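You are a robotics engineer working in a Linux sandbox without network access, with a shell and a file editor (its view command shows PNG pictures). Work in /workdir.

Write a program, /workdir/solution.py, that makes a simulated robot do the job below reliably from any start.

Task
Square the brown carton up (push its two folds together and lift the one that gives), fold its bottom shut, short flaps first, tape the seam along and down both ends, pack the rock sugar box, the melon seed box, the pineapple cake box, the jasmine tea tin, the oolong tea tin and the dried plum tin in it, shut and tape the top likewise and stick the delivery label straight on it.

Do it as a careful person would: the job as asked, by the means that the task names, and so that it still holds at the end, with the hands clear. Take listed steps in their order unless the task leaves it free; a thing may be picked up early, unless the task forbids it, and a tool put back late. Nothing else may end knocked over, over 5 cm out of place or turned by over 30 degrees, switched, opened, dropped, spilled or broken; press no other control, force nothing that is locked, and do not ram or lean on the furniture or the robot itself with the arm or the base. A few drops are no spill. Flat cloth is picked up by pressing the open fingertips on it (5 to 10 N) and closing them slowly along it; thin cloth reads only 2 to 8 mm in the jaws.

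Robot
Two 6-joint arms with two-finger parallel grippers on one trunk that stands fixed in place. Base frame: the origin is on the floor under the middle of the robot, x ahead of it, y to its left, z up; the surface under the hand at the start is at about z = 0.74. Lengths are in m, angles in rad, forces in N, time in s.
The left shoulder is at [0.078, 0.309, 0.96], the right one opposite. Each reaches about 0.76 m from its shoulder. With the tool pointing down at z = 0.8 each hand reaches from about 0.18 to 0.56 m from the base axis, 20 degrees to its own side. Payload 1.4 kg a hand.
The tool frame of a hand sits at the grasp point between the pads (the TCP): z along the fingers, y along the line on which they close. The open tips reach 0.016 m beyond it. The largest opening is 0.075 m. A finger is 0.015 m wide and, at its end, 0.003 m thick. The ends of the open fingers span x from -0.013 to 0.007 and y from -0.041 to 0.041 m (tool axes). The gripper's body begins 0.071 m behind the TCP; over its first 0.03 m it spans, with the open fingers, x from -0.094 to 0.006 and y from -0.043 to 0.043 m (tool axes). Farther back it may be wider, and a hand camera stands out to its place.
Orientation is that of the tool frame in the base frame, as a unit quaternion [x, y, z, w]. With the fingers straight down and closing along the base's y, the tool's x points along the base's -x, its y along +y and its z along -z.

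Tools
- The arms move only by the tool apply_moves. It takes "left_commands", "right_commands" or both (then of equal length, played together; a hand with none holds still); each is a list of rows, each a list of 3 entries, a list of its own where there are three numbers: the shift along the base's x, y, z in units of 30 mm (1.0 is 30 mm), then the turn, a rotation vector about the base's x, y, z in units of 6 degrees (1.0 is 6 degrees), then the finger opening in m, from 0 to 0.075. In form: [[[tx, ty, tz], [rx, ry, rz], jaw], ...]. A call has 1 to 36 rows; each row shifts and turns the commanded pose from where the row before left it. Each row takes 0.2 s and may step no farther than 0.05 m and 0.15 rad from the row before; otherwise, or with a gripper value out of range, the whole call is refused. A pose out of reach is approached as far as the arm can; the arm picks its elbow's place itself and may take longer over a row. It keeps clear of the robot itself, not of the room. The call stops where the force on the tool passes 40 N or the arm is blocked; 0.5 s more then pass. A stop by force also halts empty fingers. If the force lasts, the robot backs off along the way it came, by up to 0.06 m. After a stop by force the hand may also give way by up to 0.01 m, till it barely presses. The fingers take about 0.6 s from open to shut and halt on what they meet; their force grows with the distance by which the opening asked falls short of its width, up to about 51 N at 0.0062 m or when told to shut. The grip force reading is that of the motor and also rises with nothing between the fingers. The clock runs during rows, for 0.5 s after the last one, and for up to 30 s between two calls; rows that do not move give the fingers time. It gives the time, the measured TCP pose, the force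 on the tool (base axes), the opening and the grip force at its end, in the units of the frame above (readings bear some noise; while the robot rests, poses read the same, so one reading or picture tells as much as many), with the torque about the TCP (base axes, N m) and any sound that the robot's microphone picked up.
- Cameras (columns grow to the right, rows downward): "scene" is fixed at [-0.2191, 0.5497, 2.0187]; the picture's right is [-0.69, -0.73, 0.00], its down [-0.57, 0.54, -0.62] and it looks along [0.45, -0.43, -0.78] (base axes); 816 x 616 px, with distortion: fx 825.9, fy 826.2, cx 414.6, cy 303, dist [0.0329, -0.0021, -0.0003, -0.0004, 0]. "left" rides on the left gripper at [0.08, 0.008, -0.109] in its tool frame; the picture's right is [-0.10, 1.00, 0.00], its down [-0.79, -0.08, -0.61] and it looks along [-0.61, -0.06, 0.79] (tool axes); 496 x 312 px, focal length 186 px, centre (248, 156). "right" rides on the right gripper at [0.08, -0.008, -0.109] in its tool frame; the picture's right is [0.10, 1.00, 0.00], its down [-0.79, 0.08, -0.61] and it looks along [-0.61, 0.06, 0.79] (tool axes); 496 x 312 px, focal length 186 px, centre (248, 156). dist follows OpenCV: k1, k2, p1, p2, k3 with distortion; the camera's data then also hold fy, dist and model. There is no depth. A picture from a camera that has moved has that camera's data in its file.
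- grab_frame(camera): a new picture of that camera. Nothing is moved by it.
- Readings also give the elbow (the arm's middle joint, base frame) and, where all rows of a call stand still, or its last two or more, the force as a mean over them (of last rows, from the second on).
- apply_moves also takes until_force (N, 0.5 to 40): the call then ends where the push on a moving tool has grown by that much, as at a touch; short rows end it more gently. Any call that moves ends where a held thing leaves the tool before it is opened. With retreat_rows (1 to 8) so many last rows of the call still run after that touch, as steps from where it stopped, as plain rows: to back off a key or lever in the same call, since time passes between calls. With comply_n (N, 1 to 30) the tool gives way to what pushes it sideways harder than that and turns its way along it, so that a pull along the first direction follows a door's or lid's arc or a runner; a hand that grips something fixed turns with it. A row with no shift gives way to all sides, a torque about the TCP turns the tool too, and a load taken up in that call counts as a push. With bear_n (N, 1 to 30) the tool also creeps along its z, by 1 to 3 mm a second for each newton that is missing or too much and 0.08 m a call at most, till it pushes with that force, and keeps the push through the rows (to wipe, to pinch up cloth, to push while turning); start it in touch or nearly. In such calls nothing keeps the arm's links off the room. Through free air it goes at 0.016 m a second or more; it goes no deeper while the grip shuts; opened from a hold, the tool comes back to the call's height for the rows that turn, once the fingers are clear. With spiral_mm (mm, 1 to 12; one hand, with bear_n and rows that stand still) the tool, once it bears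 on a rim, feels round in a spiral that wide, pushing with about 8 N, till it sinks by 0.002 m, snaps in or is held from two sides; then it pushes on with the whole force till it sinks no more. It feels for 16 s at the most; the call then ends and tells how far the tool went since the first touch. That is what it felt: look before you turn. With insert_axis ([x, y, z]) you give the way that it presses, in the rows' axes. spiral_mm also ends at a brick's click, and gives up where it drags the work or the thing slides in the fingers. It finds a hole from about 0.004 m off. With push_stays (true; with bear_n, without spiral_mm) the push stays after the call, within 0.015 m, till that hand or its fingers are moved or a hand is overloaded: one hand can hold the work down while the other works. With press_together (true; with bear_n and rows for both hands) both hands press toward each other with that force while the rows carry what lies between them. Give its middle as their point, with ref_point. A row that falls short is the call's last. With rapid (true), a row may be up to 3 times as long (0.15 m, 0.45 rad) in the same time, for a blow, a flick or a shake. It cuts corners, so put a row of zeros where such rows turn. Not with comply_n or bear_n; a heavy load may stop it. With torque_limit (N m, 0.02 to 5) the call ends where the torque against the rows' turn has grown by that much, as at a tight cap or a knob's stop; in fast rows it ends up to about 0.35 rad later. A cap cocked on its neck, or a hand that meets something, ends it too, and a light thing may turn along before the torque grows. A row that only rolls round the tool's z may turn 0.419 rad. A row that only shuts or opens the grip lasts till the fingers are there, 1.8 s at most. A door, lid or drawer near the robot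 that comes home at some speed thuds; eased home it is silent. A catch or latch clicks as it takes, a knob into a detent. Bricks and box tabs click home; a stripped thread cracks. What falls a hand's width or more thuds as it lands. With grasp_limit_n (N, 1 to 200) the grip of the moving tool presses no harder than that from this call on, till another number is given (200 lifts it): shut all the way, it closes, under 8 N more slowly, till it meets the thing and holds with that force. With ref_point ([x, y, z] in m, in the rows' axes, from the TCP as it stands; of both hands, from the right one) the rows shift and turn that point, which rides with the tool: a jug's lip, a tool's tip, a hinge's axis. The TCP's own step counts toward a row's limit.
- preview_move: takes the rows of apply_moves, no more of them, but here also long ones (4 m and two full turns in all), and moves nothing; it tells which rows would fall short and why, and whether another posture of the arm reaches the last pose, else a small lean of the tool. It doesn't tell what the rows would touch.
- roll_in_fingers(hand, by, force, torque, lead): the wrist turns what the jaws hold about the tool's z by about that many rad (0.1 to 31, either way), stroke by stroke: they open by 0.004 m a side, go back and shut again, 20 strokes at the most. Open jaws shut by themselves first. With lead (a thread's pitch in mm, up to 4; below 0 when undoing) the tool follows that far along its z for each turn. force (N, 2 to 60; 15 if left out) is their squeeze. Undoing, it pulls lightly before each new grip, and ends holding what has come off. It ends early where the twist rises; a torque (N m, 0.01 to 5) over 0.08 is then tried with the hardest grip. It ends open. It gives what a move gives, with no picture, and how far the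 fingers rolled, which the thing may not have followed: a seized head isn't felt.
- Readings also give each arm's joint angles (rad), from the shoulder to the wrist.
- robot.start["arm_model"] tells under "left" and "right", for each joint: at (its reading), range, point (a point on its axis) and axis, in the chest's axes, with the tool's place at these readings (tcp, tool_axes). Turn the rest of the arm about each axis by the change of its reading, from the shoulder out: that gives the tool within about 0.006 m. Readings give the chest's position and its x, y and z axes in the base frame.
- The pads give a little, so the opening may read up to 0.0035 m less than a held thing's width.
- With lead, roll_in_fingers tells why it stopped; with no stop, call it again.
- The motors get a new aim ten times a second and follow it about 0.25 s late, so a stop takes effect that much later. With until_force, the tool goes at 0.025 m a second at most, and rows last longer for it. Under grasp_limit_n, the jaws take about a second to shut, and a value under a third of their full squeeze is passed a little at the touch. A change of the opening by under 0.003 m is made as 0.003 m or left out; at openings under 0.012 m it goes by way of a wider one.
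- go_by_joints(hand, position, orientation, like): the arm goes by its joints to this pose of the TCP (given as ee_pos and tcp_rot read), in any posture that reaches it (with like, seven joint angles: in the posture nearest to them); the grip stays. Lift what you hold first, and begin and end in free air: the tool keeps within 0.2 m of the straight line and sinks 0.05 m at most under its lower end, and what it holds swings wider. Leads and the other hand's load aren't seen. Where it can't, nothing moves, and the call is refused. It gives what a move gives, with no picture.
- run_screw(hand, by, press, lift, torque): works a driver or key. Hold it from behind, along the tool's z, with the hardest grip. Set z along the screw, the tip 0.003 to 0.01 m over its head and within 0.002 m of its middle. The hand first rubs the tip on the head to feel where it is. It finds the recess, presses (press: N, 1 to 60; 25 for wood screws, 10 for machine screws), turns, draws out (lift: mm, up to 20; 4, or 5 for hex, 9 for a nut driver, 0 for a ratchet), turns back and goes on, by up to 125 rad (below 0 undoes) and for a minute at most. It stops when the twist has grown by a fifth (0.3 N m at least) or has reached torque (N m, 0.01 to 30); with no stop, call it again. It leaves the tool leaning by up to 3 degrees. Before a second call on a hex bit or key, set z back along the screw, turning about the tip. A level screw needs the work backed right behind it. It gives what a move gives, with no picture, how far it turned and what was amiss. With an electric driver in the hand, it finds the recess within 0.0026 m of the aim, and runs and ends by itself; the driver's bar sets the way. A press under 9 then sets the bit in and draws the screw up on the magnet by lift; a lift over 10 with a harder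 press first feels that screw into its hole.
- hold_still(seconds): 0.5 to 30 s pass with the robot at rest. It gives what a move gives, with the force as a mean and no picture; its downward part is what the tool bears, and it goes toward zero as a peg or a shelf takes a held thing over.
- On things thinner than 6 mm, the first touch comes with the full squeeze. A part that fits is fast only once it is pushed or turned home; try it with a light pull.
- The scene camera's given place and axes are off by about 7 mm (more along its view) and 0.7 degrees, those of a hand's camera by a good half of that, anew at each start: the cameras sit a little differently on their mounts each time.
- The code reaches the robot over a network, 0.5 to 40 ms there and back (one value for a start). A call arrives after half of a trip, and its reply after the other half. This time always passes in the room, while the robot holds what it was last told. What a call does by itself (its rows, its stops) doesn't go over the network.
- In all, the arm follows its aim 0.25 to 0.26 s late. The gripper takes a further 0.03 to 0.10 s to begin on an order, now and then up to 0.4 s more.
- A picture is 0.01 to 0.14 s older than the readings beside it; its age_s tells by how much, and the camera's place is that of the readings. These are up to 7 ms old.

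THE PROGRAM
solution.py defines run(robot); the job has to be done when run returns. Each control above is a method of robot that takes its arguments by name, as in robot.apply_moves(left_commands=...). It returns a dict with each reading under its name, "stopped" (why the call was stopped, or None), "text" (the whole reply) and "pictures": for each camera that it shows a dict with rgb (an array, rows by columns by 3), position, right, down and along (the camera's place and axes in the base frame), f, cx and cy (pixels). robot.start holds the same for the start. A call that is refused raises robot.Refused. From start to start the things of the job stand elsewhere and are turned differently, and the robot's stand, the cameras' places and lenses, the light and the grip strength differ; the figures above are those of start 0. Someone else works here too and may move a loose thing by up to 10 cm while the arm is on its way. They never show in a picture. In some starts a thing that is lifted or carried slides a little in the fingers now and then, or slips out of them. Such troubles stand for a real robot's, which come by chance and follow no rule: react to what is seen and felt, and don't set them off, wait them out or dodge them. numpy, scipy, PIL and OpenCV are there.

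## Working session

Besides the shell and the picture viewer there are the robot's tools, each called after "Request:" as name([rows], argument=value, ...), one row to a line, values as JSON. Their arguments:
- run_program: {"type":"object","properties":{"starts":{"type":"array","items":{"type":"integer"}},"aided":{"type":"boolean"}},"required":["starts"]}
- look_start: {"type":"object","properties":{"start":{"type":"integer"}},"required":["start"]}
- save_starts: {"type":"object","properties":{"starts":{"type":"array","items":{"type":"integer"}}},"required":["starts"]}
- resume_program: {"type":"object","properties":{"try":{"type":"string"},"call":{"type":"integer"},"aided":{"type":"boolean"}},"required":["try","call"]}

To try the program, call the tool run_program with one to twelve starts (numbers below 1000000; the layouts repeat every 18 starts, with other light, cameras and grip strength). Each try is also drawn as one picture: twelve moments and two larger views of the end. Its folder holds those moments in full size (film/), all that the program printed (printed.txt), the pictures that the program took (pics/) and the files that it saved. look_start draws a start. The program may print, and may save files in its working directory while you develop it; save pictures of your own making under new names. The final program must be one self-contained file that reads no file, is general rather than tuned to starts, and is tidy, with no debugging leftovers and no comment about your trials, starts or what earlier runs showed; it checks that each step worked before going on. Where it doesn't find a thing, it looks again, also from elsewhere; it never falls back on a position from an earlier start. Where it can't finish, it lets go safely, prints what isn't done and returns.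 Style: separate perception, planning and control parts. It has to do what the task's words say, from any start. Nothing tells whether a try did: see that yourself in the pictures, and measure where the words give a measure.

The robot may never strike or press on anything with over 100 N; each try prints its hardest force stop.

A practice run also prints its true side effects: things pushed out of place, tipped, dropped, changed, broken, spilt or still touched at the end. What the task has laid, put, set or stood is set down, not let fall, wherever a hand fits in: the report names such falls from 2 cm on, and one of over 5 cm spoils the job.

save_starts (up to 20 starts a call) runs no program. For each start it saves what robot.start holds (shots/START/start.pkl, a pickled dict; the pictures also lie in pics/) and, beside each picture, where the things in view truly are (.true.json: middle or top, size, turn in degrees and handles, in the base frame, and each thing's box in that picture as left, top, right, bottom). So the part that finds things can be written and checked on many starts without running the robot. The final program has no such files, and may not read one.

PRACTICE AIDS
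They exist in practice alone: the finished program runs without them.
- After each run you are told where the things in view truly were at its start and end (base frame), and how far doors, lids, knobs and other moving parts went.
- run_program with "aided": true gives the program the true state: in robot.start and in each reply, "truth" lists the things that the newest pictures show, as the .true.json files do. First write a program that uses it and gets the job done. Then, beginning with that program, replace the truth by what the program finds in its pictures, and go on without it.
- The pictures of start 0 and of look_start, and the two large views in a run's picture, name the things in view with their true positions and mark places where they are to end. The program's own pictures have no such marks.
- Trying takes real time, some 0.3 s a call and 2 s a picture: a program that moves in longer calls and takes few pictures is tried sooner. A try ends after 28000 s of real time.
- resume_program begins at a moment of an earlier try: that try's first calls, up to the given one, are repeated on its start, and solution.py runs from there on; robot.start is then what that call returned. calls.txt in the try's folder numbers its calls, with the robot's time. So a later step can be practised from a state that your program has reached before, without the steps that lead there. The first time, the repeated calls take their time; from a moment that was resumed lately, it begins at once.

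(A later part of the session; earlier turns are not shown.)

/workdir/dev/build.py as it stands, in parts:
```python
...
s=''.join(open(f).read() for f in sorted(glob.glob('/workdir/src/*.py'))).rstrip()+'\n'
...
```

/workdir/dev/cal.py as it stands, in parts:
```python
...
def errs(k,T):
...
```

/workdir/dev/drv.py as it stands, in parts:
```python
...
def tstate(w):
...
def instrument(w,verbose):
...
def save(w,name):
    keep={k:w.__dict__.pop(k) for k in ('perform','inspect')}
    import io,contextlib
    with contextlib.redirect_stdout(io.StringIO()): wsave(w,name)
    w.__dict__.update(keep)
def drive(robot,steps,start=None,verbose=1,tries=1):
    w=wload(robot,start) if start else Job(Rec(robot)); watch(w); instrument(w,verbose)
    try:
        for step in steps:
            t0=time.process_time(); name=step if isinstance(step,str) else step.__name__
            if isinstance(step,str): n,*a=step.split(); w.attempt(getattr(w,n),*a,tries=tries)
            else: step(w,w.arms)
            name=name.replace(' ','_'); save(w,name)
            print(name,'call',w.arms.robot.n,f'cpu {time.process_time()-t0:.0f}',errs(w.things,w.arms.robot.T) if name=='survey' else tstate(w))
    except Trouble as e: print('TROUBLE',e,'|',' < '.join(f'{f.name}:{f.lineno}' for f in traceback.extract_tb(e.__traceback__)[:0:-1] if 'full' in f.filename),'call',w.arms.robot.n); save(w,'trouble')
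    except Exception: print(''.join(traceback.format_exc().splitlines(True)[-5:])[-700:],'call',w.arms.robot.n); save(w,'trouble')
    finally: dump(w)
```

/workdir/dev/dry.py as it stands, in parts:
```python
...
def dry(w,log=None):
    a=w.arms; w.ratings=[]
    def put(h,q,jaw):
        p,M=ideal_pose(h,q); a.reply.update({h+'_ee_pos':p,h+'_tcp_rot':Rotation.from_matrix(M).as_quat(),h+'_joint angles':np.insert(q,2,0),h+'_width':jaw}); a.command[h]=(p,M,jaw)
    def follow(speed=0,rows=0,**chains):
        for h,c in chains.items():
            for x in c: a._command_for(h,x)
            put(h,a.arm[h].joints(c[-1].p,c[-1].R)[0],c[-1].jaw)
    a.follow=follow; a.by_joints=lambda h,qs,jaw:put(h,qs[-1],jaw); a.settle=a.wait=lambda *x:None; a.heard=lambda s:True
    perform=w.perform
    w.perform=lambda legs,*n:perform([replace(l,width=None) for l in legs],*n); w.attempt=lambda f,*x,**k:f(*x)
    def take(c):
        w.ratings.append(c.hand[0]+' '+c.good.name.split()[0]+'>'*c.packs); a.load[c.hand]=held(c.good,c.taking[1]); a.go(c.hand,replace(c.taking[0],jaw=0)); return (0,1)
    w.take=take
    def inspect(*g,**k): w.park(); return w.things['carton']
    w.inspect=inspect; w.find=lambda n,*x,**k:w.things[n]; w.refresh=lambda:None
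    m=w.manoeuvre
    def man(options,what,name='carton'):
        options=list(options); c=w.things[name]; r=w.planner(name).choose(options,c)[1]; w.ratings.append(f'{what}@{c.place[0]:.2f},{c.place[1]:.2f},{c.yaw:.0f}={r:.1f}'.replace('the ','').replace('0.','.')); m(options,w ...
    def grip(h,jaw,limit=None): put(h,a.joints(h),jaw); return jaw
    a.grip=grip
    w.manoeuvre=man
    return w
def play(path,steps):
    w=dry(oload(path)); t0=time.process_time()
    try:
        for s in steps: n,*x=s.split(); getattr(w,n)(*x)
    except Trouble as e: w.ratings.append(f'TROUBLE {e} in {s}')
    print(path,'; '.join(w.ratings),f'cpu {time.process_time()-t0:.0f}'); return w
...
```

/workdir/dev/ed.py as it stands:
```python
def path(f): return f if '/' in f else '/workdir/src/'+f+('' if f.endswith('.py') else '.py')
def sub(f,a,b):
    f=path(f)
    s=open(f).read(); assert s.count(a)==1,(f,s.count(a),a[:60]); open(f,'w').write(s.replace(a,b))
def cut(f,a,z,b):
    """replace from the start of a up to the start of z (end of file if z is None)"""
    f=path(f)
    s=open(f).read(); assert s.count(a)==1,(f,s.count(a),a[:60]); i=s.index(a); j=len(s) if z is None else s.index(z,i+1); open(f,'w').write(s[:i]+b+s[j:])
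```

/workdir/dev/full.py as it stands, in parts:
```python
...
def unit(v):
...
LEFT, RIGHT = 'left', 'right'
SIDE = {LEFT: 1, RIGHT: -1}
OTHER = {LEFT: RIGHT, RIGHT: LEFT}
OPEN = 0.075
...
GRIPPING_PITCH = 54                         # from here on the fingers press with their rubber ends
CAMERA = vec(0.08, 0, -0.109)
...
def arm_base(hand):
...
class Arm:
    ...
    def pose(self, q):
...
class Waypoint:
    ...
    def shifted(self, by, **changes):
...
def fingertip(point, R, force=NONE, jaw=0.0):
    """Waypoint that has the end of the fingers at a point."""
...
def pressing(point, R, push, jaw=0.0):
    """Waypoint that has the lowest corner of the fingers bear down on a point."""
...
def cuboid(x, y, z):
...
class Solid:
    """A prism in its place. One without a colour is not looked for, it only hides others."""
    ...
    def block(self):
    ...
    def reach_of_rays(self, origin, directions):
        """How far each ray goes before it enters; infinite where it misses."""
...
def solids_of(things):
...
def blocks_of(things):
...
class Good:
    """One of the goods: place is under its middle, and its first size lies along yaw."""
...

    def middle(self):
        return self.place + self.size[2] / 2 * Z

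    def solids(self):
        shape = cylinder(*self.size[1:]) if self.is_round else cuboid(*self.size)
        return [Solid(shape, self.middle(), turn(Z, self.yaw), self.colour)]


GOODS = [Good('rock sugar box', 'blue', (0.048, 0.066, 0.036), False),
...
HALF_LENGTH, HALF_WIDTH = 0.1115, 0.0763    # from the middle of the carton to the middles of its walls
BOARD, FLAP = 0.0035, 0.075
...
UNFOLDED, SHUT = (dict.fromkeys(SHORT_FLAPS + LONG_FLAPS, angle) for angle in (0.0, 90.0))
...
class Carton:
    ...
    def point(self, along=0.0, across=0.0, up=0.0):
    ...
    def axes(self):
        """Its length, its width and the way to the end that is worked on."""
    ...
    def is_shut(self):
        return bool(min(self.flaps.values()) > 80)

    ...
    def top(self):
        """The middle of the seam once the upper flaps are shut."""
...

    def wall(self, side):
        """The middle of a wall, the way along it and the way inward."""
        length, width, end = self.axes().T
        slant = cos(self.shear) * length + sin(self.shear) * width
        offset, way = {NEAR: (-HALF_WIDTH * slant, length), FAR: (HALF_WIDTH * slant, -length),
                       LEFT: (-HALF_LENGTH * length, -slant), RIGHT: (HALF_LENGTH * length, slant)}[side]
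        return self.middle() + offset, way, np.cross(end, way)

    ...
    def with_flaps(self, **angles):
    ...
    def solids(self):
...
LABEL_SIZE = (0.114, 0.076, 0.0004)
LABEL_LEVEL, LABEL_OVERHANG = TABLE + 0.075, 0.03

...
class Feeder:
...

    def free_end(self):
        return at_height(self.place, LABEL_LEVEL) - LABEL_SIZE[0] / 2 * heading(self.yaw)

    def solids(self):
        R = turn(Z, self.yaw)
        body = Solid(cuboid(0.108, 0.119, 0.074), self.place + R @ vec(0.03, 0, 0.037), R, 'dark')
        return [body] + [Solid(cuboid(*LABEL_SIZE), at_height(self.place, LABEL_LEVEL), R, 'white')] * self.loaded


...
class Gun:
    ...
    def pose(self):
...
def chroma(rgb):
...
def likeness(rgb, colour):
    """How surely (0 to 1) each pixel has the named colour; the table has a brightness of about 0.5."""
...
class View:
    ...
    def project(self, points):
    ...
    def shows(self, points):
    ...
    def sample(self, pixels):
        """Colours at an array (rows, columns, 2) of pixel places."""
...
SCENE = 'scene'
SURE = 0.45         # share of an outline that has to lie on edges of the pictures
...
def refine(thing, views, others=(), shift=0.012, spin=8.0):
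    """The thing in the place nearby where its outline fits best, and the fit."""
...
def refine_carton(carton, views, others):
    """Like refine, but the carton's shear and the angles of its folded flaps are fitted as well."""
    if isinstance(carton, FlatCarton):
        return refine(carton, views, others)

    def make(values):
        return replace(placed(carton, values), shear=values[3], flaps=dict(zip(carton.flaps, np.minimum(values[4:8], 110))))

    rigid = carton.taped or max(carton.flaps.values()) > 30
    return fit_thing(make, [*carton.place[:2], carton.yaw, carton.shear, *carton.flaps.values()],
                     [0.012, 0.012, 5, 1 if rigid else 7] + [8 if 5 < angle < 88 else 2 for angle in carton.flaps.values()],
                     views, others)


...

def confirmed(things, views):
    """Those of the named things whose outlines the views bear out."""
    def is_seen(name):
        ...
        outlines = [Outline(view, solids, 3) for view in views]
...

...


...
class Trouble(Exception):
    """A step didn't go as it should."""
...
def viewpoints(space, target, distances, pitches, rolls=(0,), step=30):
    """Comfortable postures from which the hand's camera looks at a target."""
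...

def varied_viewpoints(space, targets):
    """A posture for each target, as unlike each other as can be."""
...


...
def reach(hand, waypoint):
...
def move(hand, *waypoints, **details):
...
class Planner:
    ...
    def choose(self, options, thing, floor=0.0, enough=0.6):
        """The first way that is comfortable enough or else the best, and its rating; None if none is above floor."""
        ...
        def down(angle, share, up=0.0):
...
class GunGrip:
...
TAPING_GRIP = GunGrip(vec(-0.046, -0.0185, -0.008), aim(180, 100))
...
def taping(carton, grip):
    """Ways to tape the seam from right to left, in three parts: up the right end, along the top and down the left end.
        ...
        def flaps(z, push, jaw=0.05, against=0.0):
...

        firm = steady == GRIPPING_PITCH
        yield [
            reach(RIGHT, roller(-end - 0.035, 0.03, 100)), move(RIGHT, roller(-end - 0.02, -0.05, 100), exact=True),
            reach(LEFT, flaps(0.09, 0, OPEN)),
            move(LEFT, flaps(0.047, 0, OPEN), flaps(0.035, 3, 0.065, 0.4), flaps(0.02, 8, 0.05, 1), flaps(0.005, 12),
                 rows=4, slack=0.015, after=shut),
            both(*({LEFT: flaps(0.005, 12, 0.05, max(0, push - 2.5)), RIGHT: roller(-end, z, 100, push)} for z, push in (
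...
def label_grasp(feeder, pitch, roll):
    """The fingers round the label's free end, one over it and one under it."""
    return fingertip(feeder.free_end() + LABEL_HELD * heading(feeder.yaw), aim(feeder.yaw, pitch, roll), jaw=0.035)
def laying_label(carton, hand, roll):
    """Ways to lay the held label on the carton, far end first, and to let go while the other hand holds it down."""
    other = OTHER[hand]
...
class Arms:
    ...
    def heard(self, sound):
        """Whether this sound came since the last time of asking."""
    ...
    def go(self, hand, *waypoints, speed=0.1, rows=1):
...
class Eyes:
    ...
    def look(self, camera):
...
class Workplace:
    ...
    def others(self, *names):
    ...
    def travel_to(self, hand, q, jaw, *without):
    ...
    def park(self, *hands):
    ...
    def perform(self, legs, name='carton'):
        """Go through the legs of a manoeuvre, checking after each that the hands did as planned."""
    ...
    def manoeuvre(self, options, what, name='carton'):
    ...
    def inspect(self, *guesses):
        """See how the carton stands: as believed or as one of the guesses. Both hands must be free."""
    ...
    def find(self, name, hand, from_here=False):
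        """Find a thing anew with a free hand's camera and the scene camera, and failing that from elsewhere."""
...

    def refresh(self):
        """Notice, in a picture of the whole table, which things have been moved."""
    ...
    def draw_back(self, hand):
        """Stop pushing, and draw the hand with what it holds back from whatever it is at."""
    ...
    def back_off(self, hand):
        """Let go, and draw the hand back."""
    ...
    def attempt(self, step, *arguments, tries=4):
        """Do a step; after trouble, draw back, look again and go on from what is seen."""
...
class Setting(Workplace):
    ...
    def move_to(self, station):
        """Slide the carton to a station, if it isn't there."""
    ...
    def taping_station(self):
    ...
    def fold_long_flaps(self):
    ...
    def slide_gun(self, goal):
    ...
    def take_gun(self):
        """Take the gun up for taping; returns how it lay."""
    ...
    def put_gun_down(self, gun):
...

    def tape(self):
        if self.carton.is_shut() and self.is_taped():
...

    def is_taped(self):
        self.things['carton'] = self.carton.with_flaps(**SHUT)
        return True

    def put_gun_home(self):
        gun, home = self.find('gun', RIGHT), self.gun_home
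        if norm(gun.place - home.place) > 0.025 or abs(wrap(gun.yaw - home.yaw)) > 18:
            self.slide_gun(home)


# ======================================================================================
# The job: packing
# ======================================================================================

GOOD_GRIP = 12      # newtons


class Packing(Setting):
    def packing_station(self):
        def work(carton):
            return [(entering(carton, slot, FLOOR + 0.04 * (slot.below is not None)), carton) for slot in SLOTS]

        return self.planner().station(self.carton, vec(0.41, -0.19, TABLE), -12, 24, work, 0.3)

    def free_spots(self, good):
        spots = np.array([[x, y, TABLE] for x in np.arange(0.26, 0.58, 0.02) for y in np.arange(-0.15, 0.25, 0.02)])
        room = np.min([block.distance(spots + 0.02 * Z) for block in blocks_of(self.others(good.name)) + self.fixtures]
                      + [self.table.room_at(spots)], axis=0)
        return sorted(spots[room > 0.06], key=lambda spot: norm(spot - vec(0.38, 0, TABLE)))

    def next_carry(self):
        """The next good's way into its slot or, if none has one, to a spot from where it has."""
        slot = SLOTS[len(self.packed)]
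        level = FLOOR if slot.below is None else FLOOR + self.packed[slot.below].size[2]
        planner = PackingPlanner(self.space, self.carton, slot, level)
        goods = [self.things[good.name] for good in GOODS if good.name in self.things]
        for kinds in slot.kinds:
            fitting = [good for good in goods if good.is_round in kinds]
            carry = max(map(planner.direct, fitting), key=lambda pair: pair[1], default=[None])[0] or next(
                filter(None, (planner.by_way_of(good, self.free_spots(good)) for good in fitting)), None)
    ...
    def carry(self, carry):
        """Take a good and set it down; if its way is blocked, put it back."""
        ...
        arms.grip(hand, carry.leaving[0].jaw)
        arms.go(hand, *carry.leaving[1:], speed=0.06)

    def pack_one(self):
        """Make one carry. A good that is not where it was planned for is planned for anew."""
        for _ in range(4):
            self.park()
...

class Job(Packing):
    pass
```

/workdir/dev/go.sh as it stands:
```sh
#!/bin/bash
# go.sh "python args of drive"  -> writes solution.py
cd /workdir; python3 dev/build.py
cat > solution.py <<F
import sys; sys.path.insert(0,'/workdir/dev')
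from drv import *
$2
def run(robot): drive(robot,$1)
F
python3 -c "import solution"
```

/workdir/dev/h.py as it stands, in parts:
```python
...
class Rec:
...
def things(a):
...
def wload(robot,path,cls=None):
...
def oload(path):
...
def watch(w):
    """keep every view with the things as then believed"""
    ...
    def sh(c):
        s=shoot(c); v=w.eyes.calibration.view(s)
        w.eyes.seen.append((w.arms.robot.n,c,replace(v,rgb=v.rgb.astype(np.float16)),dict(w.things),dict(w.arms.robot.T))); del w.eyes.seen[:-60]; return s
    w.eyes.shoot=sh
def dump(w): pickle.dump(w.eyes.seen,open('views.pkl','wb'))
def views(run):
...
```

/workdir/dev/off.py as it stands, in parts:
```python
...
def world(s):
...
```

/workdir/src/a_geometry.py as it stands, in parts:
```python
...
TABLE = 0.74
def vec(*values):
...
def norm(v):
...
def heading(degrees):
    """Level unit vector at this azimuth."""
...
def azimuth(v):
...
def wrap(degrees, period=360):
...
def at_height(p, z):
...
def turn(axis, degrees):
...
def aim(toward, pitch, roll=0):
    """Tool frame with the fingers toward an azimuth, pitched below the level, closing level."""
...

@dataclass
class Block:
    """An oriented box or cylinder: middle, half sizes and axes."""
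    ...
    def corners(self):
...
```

```bash
cd /workdir; cat > /tmp/a.py <<'E'
import sys; sys.path.insert(0,'/workdir/dev')
from h import *
for run in ('076_start0',):
  V=views(run)
  for i,(n,c,v,th,T) in enumerate(V):
    if n<640 or 'carton' not in th: continue
    k=th['carton'].with_flaps(**SHUT); top=k.top()
    def ch(P):
        ok=v.shows(P); x=chroma(v.sample(v.project(P)[None])[0]); return x,ok
    xs=np.linspace(-0.1,0.1,9)
    out=f'{n} {c}'
    for nm,P in (('top',top+xs[:,None]*k.along),('L',top-(HALF_LENGTH+.002)*k.along-np.linspace(.01,.07,7)[:,None]*Z),('R',top+(HALF_LENGTH+.002)*k.along-np.linspace(.01,.07,7)[:,None]*Z)):
        nrm={'top':Z,'L':-k.along,'R':k.along}[nm]
        if unit(v.position-P[0])@nrm<0.15: continue
        a,ok=ch(P+0.008*k.across); b,o2=ch(P+0.05*k.across); b2,o3=ch(P-0.05*k.across)
        out+=f' | {nm} '+' '.join('%d'%(100*d) if o else '-' for d,o in zip((a-(b+b2)/2).sum(axis=1),ok&o2&o3))+f' abs {np.median(a,axis=0).round(2)} {np.median(b,axis=0).round(2)}'
    print(out)
E
python3 /tmp/a.py
```

```text
656 scene | top 65 63 67 70 70 71 68 70 73 abs [0.44 0.82] [0.23 0.34] | L 70 50 55 62 49 49 45 abs [0.45 0.85] [0.24 0.46]
658 right | top 29 0 -9 23 63 73 87 77 - abs [0.43 0.78] [0.22 0.33]
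659 scene | top 65 69 62 66 76 73 65 69 78 abs [0.44 0.81] [0.22 0.34] | L 61 54 57 57 45 50 64 abs [0.43 0.88] [0.25 0.45]
662 right | top 41 18 12 2 13 25 28 31 - abs [0.3  0.39] [0.19 0.27] | R - - 64 45 63 52 31 abs [0.43 0.7 ] [0.25 0.41]
663 scene | top 71 63 65 67 71 74 66 72 68 abs [0.43 0.82] [0.22 0.34] | L 65 60 52 45 50 44 52 abs [0.42 0.87] [0.25 0.45]
```

```bash
cd /workdir; cat > src/f6_label.py <<'E'
# ======================================================================================
# Planning: the label
# ======================================================================================

LABEL_HELD = 0.017      # of its length, between the fingers
LABEL_CARRIED = TABLE + 0.2


def label_grasp(feeder, roll, pitch=22):
    """The fingers round the label's free end, one over it and one under it."""
    return fingertip(feeder.free_end() + LABEL_HELD * heading(feeder.yaw), aim(feeder.yaw, pitch, roll), jaw=0.035)


def taking_label(feeder, hand, roll):
    """Ways to pinch the label's free end and lift it off the feeder."""
    for pitch in (22, 14, 30):
        grasp, back = label_grasp(feeder, roll, pitch), -heading(feeder.yaw)
        before, shut = grasp.shifted(0.035 * back), replace(grasp, jaw=0)
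        yield [reach(hand, before.shifted(0.02 * back + 0.02 * Z)), move(hand, before, exact=True),
               move(hand, grasp, speed=0.04, exact=True, slack=0.008), move(hand, shut, rows=4),
               move(hand, shut.shifted(0.015 * back + 0.015 * Z), shut.shifted(0.04 * back + 0.06 * Z),
                    shut.shifted(0.04 * back + (LABEL_CARRIED - LABEL_LEVEL) * Z), speed=0.05)]


def laying_label(carton, feeder, hand, roll):
    """Ways to lay the held label on the carton, far end first, and to let go while the other hand holds it down."""
    other = OTHER[hand]
    yaw = carton.yaw + 180 * int(carton.along @ (carton.place - arm_base(hand)) < 0)
    ahead = azimuth(carton.place - arm_base(other))
    start = at_height(feeder.free_end() - 0.02 * heading(feeder.yaw), LABEL_CARRIED)
    for steep, swing, half in itertools.product((70, 55), (0, 40, -40), (-1, 1)):
        middle = label_on(carton, half).place

        def holding(onward, up, jaw=0.0):
            tip = middle + (onward + LABEL_HELD - LABEL_SIZE[0] / 2) * heading(yaw) + up * Z
            return fingertip(tip, aim(yaw, 26, roll), jaw=jaw)

        def dab(onward, push, up=0.0):
            return pressing(middle + onward * heading(yaw) + up * Z, aim(ahead + swing, steep), push)

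        above = holding(0.018, LABEL_CARRIED - middle[2])
        yield [move(hand, *(fingertip(start + t * (above.point - start), aim(feeder.yaw + t * wrap(yaw - feeder.yaw), 26, roll))
                            for t in np.linspace(0, 1, 5))),
               move(hand, holding(0.018, 0.07), exact=True, slack=0.008),
               move(hand, holding(0.017, 0.055), holding(0.008, 0.035), holding(0.002, 0.018), holding(0, 0.007), rows=3),
               reach(other, dab(0.035, 0, 0.06)),
               move(other, dab(0.035, 0, 0.01), dab(0.035, 6), dab(0.035, 6), dab(0.035, 0, 0.01),
                    dab(0.01, 0, 0.01), dab(0.01, 7), rows=3),
               move(hand, holding(0, 0.01, 0.01), rows=4),
               move(hand, holding(-0.03, 0.012, 0.01), holding(-0.045, 0.02, 0.01), holding(-0.045, 0.06, 0.01), speed=0.04),
               move(other, dab(0.01, 0), dab(0.01, 0, 0.06), rows=3)]


def smoothing(label):
    """Ways to rub the label down in three lanes, with the smooth side of the fingers trailing."""
    for hand, flip, swing in itertools.product((RIGHT, LEFT), (0, 180), (0, 30, -30)):
        onward, aside = heading(label.yaw + flip), heading(label.yaw + flip + 90)

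        def at(along, lane, push, up=0.0):
            return pressing(label.place + along * onward + lane * aside + up * Z, aim(label.yaw + flip + swing, 42), push)

        yield [reach(hand, at(0.05, 0, 0, 0.06)),
               *(move(hand, at(0.05, lane, 0, 0.012), at(0.05, lane, 0), at(0.05, lane, 6),
                      *(at(along, lane, 6) for along in np.linspace(0.05, -0.055, 6)),
                      at(-0.052, lane, 0), at(-0.052, lane, 0, 0.015), rows=3) for lane in (0, 0.025, -0.025)),
               move(hand, at(-0.052, -0.025, 0, 0.06))]


E
python3 - <<'E'
import sys; sys.path.insert(0,'dev')
from ed import *
sub('c_things','''@dataclass
class Feeder:''','''def label_on(carton, half):
    """The label as it is to lie on one half of the shut carton."""
    return Good('label', 'white', LABEL_SIZE, False, carton.top() + half * 0.031 * carton.across, carton.yaw)


@dataclass
class Feeder:''')
sub('c_things','''    def middle(self):
        return self.place + self.size[2] / 2 * Z
''','''    def middle(self):
        return self.place + self.size[2] / 2 * Z

    def top_spots(self, share=0.7):
        """Points spread over the middle of its top."""
        spots = np.array(list(itertools.product(*[np.linspace(-share / 2, share / 2, 5)] * 2, [1]))) * self.size
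        return self.place + spots @ turn(Z, self.yaw).T
''')
sub('c_things','''    def free_end(self):''','''    def label(self):
        return Good('label', 'white', LABEL_SIZE, False, at_height(self.place, LABEL_LEVEL), self.yaw)

    def free_end(self):''')
sub('c_things',"""[body] + [Solid(cuboid(*LABEL_SIZE), at_height(self.place, LABEL_LEVEL), R, 'white')] * self.loaded""","[body] + self.label().solids() * self.loaded")
sub('c_things',"LABEL_LEVEL, LABEL_OVERHANG = TABLE + 0.075, 0.03","LABEL_LEVEL = TABLE + 0.075")
sub('c_things',"return bool(min(self.flaps.values()) > 80)","return bool(min(self.flaps.values()) > 72)")
sub('c_things','''    def wall(self, side):''','''    def tape_spots(self):
        """For the top and for each end: points that the tape has to cover, and the way that they face."""
        parts = [(self.top() + np.linspace(-0.1, 0.1, 9)[:, None] * self.along, Z)]
        for out in (self.along, -self.along):
            parts.append((self.top() + (HALF_LENGTH + BOARD / 2) * out - np.linspace(0.012, 0.04, 5)[:, None] * Z, out))
        return parts

    def wall(self, side):''')
sub('d_wfind','''def confirmed(things, views):''','''def find_label(carton, views):
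    """The label on the carton's top; None if it isn't seen there."""
    label, fit = max((refine(label_on(carton, half), views, [carton], 0.015, 6) for half in (-1, 1)),
                     key=lambda pair: pair[1].found * pair[1].share)
    return label if fit.share > SURE and fit.found > 14 else None


def in_sight(eye, spots, facing, things):
    """Which of the spots, on a face that looks one way, can be seen from a point."""
    distance = np.linalg.norm(spots - eye, axis=1)
    rays = (spots - eye) / distance[:, None]
    return np.all([rays @ facing < -0.25] + [s.reach_of_rays(eye, rays) > distance - 0.012 for s in solids_of(things)], axis=0)


def colours_at(view, spots):
    return view.sample(view.project(spots)[None])[0]


def colour_share(view, spots, colour, things):
    """How many of the spots that a view shows from above have a colour; None if it shows too few."""
    shown = view.shows(spots) & in_sight(view.position, spots, Z, things)
    return likeness(colours_at(view, spots[shown]), colour).mean() if shown.mean() > 0.3 else None


def tape_shown(view, carton, spots, facing):
    """Which of the spots on the carton a view shows with tape on them, which is deeper in colour than the board."""
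    lanes = [spots + off * carton.across for off in (-0.05, -0.008, 0.008, 0.05)]
    depth = [chroma(colours_at(view, lane)).sum(axis=1) for lane in lanes]
    shown = np.all([view.shows(lane) for lane in lanes], axis=0) & in_sight(view.position, spots, facing, [carton])
    return shown & (np.minimum(depth[1], depth[2]) - (depth[0] + depth[3]) / 2 > 0.22)


def confirmed(things, views):''')
sub('d_wfind',"""                     [0.012, 0.012, 5, 1 if rigid else 7] + [8 if 5 < angle < 88 else 2 for angle in carton.flaps.values()],
""","""                     [0.012, 0.012, 5, 1 if rigid else 7] + [
                         0.1 if carton.is_shut() else 8 if 5 < angle < 88 else 2 for angle in carton.flaps.values()],
""")
sub('e_travel','''def varied_viewpoints(''','''def facing_viewpoints(spaces, spots, facing, things):
    """Hands and postures from which their cameras see spots on a face, the best first."""
    target, options = spots.mean(axis=0), []
    for hand, space in spaces.items():
        for q in viewpoints(space, target, (0.26, 0.33, 0.4), (35, 55, 75, 95, 110), (-45, 0, 45)):
            p, R = space.arm.pose(q)
            eye = p + R @ CAMERA
            score = in_sight(eye, spots, facing, things).mean() * min(0.8, unit(eye - target) @ facing)
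            options += [(score - 0.3 * norm(eye - target), hand, q)] * int(score > 0)
    return [option[1:] for option in sorted(options, key=lambda option: -option[0])]


def varied_viewpoints(''')
sub('h_work','''    def refresh(self):''','''    def views_of(self, spots, facing=Z):
        """Views of spots on a face, one after the other: the scene camera's, then those of the free hands."""
        self.park()
        yield self.eyes.look(SCENE)
        options = facing_viewpoints({hand: self.space(hand) for hand in SIDE}, spots, facing, self.others())
        for hand, q in options[:1] + options[len(options) // 3:][:1]:
            self.travel_to(hand, q, OPEN)
            view = self.eyes.look(hand)
            self.park(hand)
            yield view

    def is_there(self, good):
        """Whether the top of a good, or the label, shows its colour where it is believed to be."""
        spots = good.top_spots()
        shares = (colour_share(view, spots, good.colour, self.others()) for view in self.views_of(spots))
        return any(share is not None and share > 0.25 for share in shares)

    def refresh(self):''')
cut('i_setup','''    def tape(self):''',None,'''    def is_taped(self):
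        """Whether tape shows all along the seam and down both ends."""
        for spots, facing in self.carton.tape_spots():
            covered = np.zeros(len(spots), bool)
            for view in self.views_of(spots, facing):
                covered |= tape_shown(view, self.carton, spots, facing)
                if covered.all():
                    break
            if covered.mean() < 0.8:
                return False
        return True

    def tape(self):
        if self.carton.is_shut() and self.is_taped():
            return
        self.fold_long_flaps()
        self.move_to(self.taping_station())
        gun = self.take_gun()
        try:
            self.arms.heard('snap')
            self.manoeuvre(taping(self.carton, TAPING_GRIP), 'tape the seam')
            if not self.arms.heard('snap'):
                raise Trouble('the tape is not cut')
        except Trouble:
            self.draw_back(RIGHT)
            self.back_off(LEFT)
            raise
        finally:
            self.put_gun_down(gun)
        if not self.inspect(self.carton.with_flaps(near=55, far=55)).is_shut() or not self.is_taped():
            raise Trouble('the seam is not taped')

    def put_gun_home(self):
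        gun, home = self.find('gun', RIGHT), self.gun_home
        if norm(gun.place - home.place) > 0.025 or abs(wrap(gun.yaw - home.yaw)) > 18:
            self.slide_gun(home)


''')
sub('f3_tape',"""        firm = steady == GRIPPING_PITCH
""","""        firm = steady == GRIPPING_PITCH
        closing = [flaps(0.005, 0), flaps(0.005, 6)] if carton.is_shut() else [
            flaps(0.035, 3, 0.065, 0.4), flaps(0.02, 8, 0.05, 1)]
""")
sub('f3_tape',"""            move(LEFT, flaps(0.047, 0, OPEN), flaps(0.035, 3, 0.065, 0.4), flaps(0.02, 8, 0.05, 1), flaps(0.005, 12),
                 rows=4, slack=0.015, after=shut),""","""            move(LEFT, flaps(0.047, 0, OPEN), *closing, flaps(0.005, 12), rows=4, slack=0.018, after=shut),""")
sub('j_pack',"""        arms.go(hand, *carry.leaving[1:], speed=0.06)
""","""        arms.go(hand, *carry.leaving[1:], speed=0.06)
        if carry.packs and not self.is_there(carry.result):
            self.things[name] = self.packed.pop()
            raise Trouble(f'the {name} is not to be seen in the carton')
""")
cut('j_pack','class Job(Packing)',None,'')
E
cat > src/k_job.py <<'E'
# ======================================================================================
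# The job: the label, and the whole
# ======================================================================================

class Job(Packing):
    def label_planner(self):
        """A planner that keeps the carton off the label, but lets the fingers come near it."""
        planner, feeder = self.planner(), self.things['feeder']
        planner.blocks = blocks_of([*self.others('carton', 'feeder'), replace(feeder, loaded=False)]) + self.fixtures
        return planner

    def label_station(self):
        """Where the carton should stand for the label, and the hand and its roll that take the label there."""
        feeder, planner, best = self.things['feeder'], self.label_planner(), None
        for hand, roll in ((RIGHT, -90), (RIGHT, 90), (LEFT, -90), (LEFT, 90)):
            if self.planner('feeder', 'carton').choose(taking_label(feeder, hand, roll), feeder, 0.15)[0]:
                with contextlib.suppress(Trouble):
                    return planner.station(self.carton, vec(0.39, -0.1 - 0.12 * SIDE[hand], TABLE), -90 + 28 * SIDE[hand], 28, lambda c: [
                        (taking_label(feeder, hand, roll), c), (laying_label(c, feeder, hand, roll), c)], 0.3), hand, roll
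        raise Trouble('no way to bring the label to the carton')

    def lay_label(self):
        self.find('feeder', RIGHT)
        self.park()
        station, hand, roll = self.label_station()
        self.move_to(station)
        feeder = self.find('feeder', hand)
        self.park()
        self.manoeuvre(taking_label(feeder, hand, roll), 'take the label', 'feeder')
        self.things['feeder'] = replace(feeder, loaded=False)
        legs, _ = self.planner().choose(laying_label(self.carton, feeder, hand, roll), self.carton, -0.5)
        if legs is None:
            raise Trouble('no way to lay the label')
        self.perform(legs[:1])
        if (colour_share(self.eyes.look(SCENE), feeder.label().top_spots(), 'white', self.others()) or 0) > 0.7:
            raise Trouble('the label is still on the feeder')
        self.perform(legs[1:])

    def see_label(self):
        views = []
        for view in self.views_of(self.carton.tape_spots()[0][0]):
            views.append(view)
            label = find_label(self.carton, views)
            if label is not None:
                return label
        raise Trouble('the label is not to be seen on the carton')

    def stick_label(self):
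        feeder = self.things['feeder']
        if feeder.loaded or self.is_there(feeder.label()):
            self.things['feeder'] = replace(feeder, loaded=True)
            self.lay_label()
        self.manoeuvre(smoothing(self.see_label()), 'rub the label down')
        carton = self.inspect()
        label = self.see_label()
        over = np.abs((label.solids()[0].block().corners() - carton.place) @ carton.axes()).max(axis=0)
        if abs(wrap(label.yaw - carton.yaw, 180)) > 8 or over[0] > HALF_LENGTH + 0.005 or over[1] > HALF_WIDTH + 0.005:
            print('The label does not lie quite straight on the top.')

    def let_go(self):
        """Draw both hands back and park them, as far as that can be done."""
        for hand in SIDE:
            with contextlib.suppress(Trouble):
                self.back_off(hand)
        for hand in SIDE:
            with contextlib.suppress(Trouble):
                self.park(hand)


def run(robot):
    job = Job(robot)
    steps = [('find the things', job.survey),
             ('square the carton up', job.square_up),
             ('stand it bottom up', job.stand_up),
             ('fold the short bottom flaps', job.fold_short_flaps),
             ('shut and tape the bottom', job.tape),
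             ('turn the carton over', job.turn_over),
             ('pack the goods', job.pack),
             ('fold the short top flaps', job.fold_short_flaps),
             ('shut and tape the top', job.tape),
             ('put the tape gun back', job.put_gun_home),
             ('stick the label on', job.stick_label)]
    for done, (_, step) in enumerate(steps):
        try:
            job.attempt(step)
        except Trouble as trouble:
            print(f'Stopped: {trouble}. Not done: ' + ', '.join(what for what, _ in steps[done:]) + '.')
            break
    job.let_go()
E
head -22 src/a_geometry.py; cat dev/build.py dev/off.py
```

```text
"""Set up a carton, tape its bottom, pack six goods, tape its top and label it.

The file has five parts: geometry, models (arm and things), perception, planning and control,
followed by the steps of the job. Lengths are in metres, forces in newtons and angles in degrees,
except joint angles and rotation vectors, which are in radians.
"""
import functools
import heapq
import itertools
import math
from dataclasses import dataclass, field, replace

import cv2
import numpy as np
from scipy.spatial.transform import Rotation

# ======================================================================================
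# Geometry
# ======================================================================================

X, Y, Z = np.eye(3)
NONE = np.zeros(3)
import glob,sys
s=''.join(open(f).read() for f in sorted(glob.glob('/workdir/src/*.py'))).rstrip()+'\n'
open('/workdir/dev/full.py','w').write(s)
if 'final' in sys.argv: open('/workdir/solution.py','w').write(s)
"""offline workplaces for the 18 layouts, from the start pictures and the truth"""
from layouts import *
import os
def make(s):
    st=pickle.load(open(f'/workdir/shots/{s}/start.pkl','rb'))
    class R: start=st
    a=Arms(R); e=Eyes(a); a.picture=lambda c: st['pictures'][c]
    T=truth(s); views=[e.look(c) for c in (SCENE,LEFT,RIGHT)]
    has='brown carton' in T; T.setdefault('brown carton',dict(centre=[0,0,0],yaw=0)); k=truth_things(T)
    if not has: del k['carton']
    k=find_on_table(views[:1],k); miss=[n for n in NAMES if n not in k]
    t=TableMap(views,k.values())
    if miss: print(s,'missing',miss)
    return k,t
def world(s):
    f=f'/tmp/world{s}.pkl'
    if not os.path.exists(f): pickle.dump(make(s),open(f,'wb'))
    k,t=pickle.load(open(f,'rb')); return fake(k,None,t)
def planner(w,*without):
    return Planner(w.arms.arm,w.parked,w.arms.load,blocks_of(w.others('carton',*without))+w.fixtures,w.table)
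def plot(w,extra=(),label=''):
    res=0.004; im=np.zeros((190,300,3),np.uint8)
    def px(p): return (int(150-(p[1]+0.15)/res),int(100-(p[0]-0.5)/res))
    for i,j in zip(*np.nonzero(w.table.top)):
        p=w.table.LOW+0.01*vec(i,j); cv2.circle(im,px(p),2,(70,70,70),-1)
    def d(b,c): cv2.polylines(im,[cv2.convexHull(np.array([px(p) for p in b.rim()]))],True,c,1)
    for b in w.fixtures: d(b,(0,0,200))
    for b in blocks_of(w.others('carton')): d(b,(0,255,255))
    if 'carton' in w.things: d(w.things['carton'].hull(),(150,150,150))
    for b,c in zip(extra,[(0,255,0),(255,128,0),(255,0,255),(255,255,255),(0,128,255)]*5):
        if b is not None: d(b,c)
    for h in SIDE: cv2.circle(im,px(arm_base(h)+0.1*X),3,(255,255,255))
    cv2.putText(im,label,(2,12),0,0.4,(255,255,255),1); return im
if __name__=='__main__':
    import viz
    viz.sheet([plot(world(s),label=str(s)) for s in range(18)],5)
```

```bash
cd /workdir; python3 - <<'E'
import sys; sys.path.insert(0,'dev')
from ed import *
sub('a_geometry','import functools','import contextlib\nimport functools')
sub('/workdir/dev/dry.py',"    m=w.manoeuvre\n","    w.is_taped=lambda:True; w.is_there=lambda g:g.name!='label'; w.see_label=lambda:label_on(w.carton,-1); w.eyes.look=lambda c:None; full.colour_share=lambda *a:0\n    m=w.manoeuvre\n")
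cut('/workdir/dev/dry.py','def play(',None,'''ALL='square_up stand_up fold_short_flaps tape turn_over pack fold_short_flaps tape put_gun_home stick_label'.split()
def load(path):
    if not path.isdigit(): return oload(path)
    import off; w=off.world(int(path)); w.shapes=[]; w.gun_home=w.things['gun']; return w
def play(path,steps,quiet=False):
    w=dry(load(path)); t0=time.process_time()
    try:
        for s in steps or ALL: n,*x=s.split(); getattr(w,n)(*x)
    except Trouble as e: w.ratings.append(f'TROUBLE {e} in {s} '+' < '.join(f.name for f in traceback.extract_tb(e.__traceback__)[:1:-1] if 'full' in f.filename))
    low=lambda r:'TROUBLE' in r or '=' in r and float(r.split('=')[1])<0.25
    print(path,'; '.join(r for r in w.ratings if not quiet or low(r)),f'| n {len(w.ratings)} cpu {time.process_time()-t0:.0f}',flush=True); return w
def one(s): play(str(s),[],True)
if __name__=='__main__':
    if sys.argv[1]=='all':
        import multiprocessing; multiprocessing.Pool(2).map(one,[int(x) for x in sys.argv[2:]] or range(18),1)
    else: play(sys.argv[1],sys.argv[2:])
''')
E
python3 dev/build.py; export OMP_NUM_THREADS=1; python3 dev/dry.py 076_start0/trouble stick_label;  timeout 560 python3 dev/dry.py all
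```

```text
076_start0/trouble move carton@.42,-.14,-52=.5; take label@.63,-.14,0=.3; rub label down@.38,.03,-118=.5 | n 3 cpu 1
2 TROUBLE no way to take the tape gun in tape gun_staging < take_gun | n 10 cpu 7
3 TROUBLE no way to take the tape gun in tape gun_staging < take_gun | n 10 cpu 16
4 move carton@.50,-.36,-68=.0; TROUBLE no way to move the carton in square_up manoeuvre < move_to | n 2 cpu 2
1  | n 38 cpu 37
5  | n 35 cpu 22
7 move carton@.44,-.31,-53=.0; TROUBLE no way to move the carton in square_up manoeuvre < move_to | n 2 cpu 2
6 TROUBLE no way to pack the oolong tea tin in pack next_carry < pack_one | n 23 cpu 21
9 move carton@.40,-.18,-73=.2; TROUBLE no way to pack the oolong tea tin in pack next_carry < pack_one | n 24 cpu 15
10 square carton up@.29,-.13,-90=.2; TROUBLE there is no room to work on the carton in stand_up station < roll | n 3 cpu 45
12 TROUBLE no way to pack the oolong tea tin in pack next_carry < pack_one | n 26 cpu 18
8 move carton@.45,-.16,-82=.2; TROUBLE no way to take the tape gun in tape gun_staging < take_gun | n 13 cpu 106
14 TROUBLE there is no room to work on the carton in square_up station | n 1 cpu 2
13  | n 37 cpu 29
15  | n 36 cpu 26
17 TROUBLE there is no room to work on the carton in square_up station | n 1 cpu 3
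16 TROUBLE no way to take the tape gun in tape gun_staging < take_gun | n 12 cpu 26multiprocessing.pool.RemoteTraceback: 
"""
Traceback (most recent call last):
  File "/workdir/dev/dry.py", line 38, in one
    def one(s): play(str(s),[],True)
                ~~~~^^^^^^^^^^^^^^^^
  File "/workdir/dev/dry.py", line 32, in play
    w=dry(load(path)); t0=time.process_time()
          ~~~~^^^^^^
  File "/workdir/dev/dry.py", line 30, in load
    import off; w=off.world(int(path)); w.shapes=[]; w.gun_home=w.things['gun']; return w
                                                                ~~~~~~~~^^^^^^^
KeyError: 'gun'
"""

The above exception was the direct cause of the following exception:

Traceback (most recent call last):
  File "/workdir/dev/dry.py", line 41, in <module>
    import multiprocessing; multiprocessing.Pool(2).map(one,[int(x) for x in sys.argv[2:]] or range(18),1)
                            ~~~~~~~~~~~~~~~~~~~~~~~~~~~^^^^^^^^^^^^^^^^^^^^^^^^^^^^^^^^^^^^^^^^^^^^^^^^^^^
KeyError: 'gun'
```

```bash
cd /workdir; df -h . | tail -1; du -sh runs; python3 - <<'E'
import sys; sys.path.insert(0,'dev')
from ed import *
cut('/workdir/dev/drv.py','def drive(',None,'''ALL='survey square_up stand_up fold_short_flaps tape turn_over pack fold_short_flaps tape put_gun_home stick_label let_go'.split()
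def where(e): return ' < '.join(f'{f.name}:{f.lineno}' for f in traceback.extract_tb(e.__traceback__)[:0:-1] if 'full' in f.filename and f.name not in ('attempt','_play','follow','_call'))
def drive(robot,steps,start=None,verbose=1,tries=1,quiet=False):
    """steps: a list, or the index in ALL to go on from. Checkpoints are named by index then."""
    import contextlib
    w=wload(robot,start) if start else Job(Rec(robot)); watch(w); instrument(w,verbose)
    todo=[(str(i),s) for i,s in enumerate(ALL)][steps:] if isinstance(steps,int) else [((s if isinstance(s,str) else s.__name__).replace(' ','_'),s) for s in steps]
    log=open('log.txt','w',buffering=1) if quiet else sys.stdout; end='DONE'; again=[]
    recover=w.recover
    def rec():
        again.append(w.arms.robot.n); print('   recover at call',w.arms.robot.n,tstate(w)); recover()
    w.recover=rec
    with contextlib.redirect_stdout(log):
      try:
        for name,step in todo:
            t0=time.process_time()
            if isinstance(step,str): n,*a=step.split(); w.attempt(getattr(w,n),*a,tries=tries)
            else: step(w,w.arms)
            save(w,name)
            print(name,step if isinstance(step,str) else '','call',w.arms.robot.n,f'cpu {time.process_time()-t0:.0f}',errs(w.things,w.arms.robot.T) if step=='survey' else tstate(w))
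      except Trouble as e: end=f'TROUBLE in {name} {e} | {where(e)} call {w.arms.robot.n}'; save(w,'trouble')
      except Exception: end=''.join(traceback.format_exc().splitlines(True)[-4:])[-500:]+f' call {w.arms.robot.n}'; save(w,'trouble')
      finally: dump(w)
      if quiet: print(end)
    print(end,'recovered at',again)
''')
sub('/workdir/dev/drv.py',"for k in ('perform','inspect')}","for k in ('perform','inspect','recover')}")
sub('/workdir/dev/h.py',"del w.eyes.seen[:-60]","del w.eyes.seen[:-24]")
E
dev/go.sh "0,tries=3,quiet=True"
```

```text
/dev/vda        252G  2.8G   79G   4% /
1.4G	runs
```

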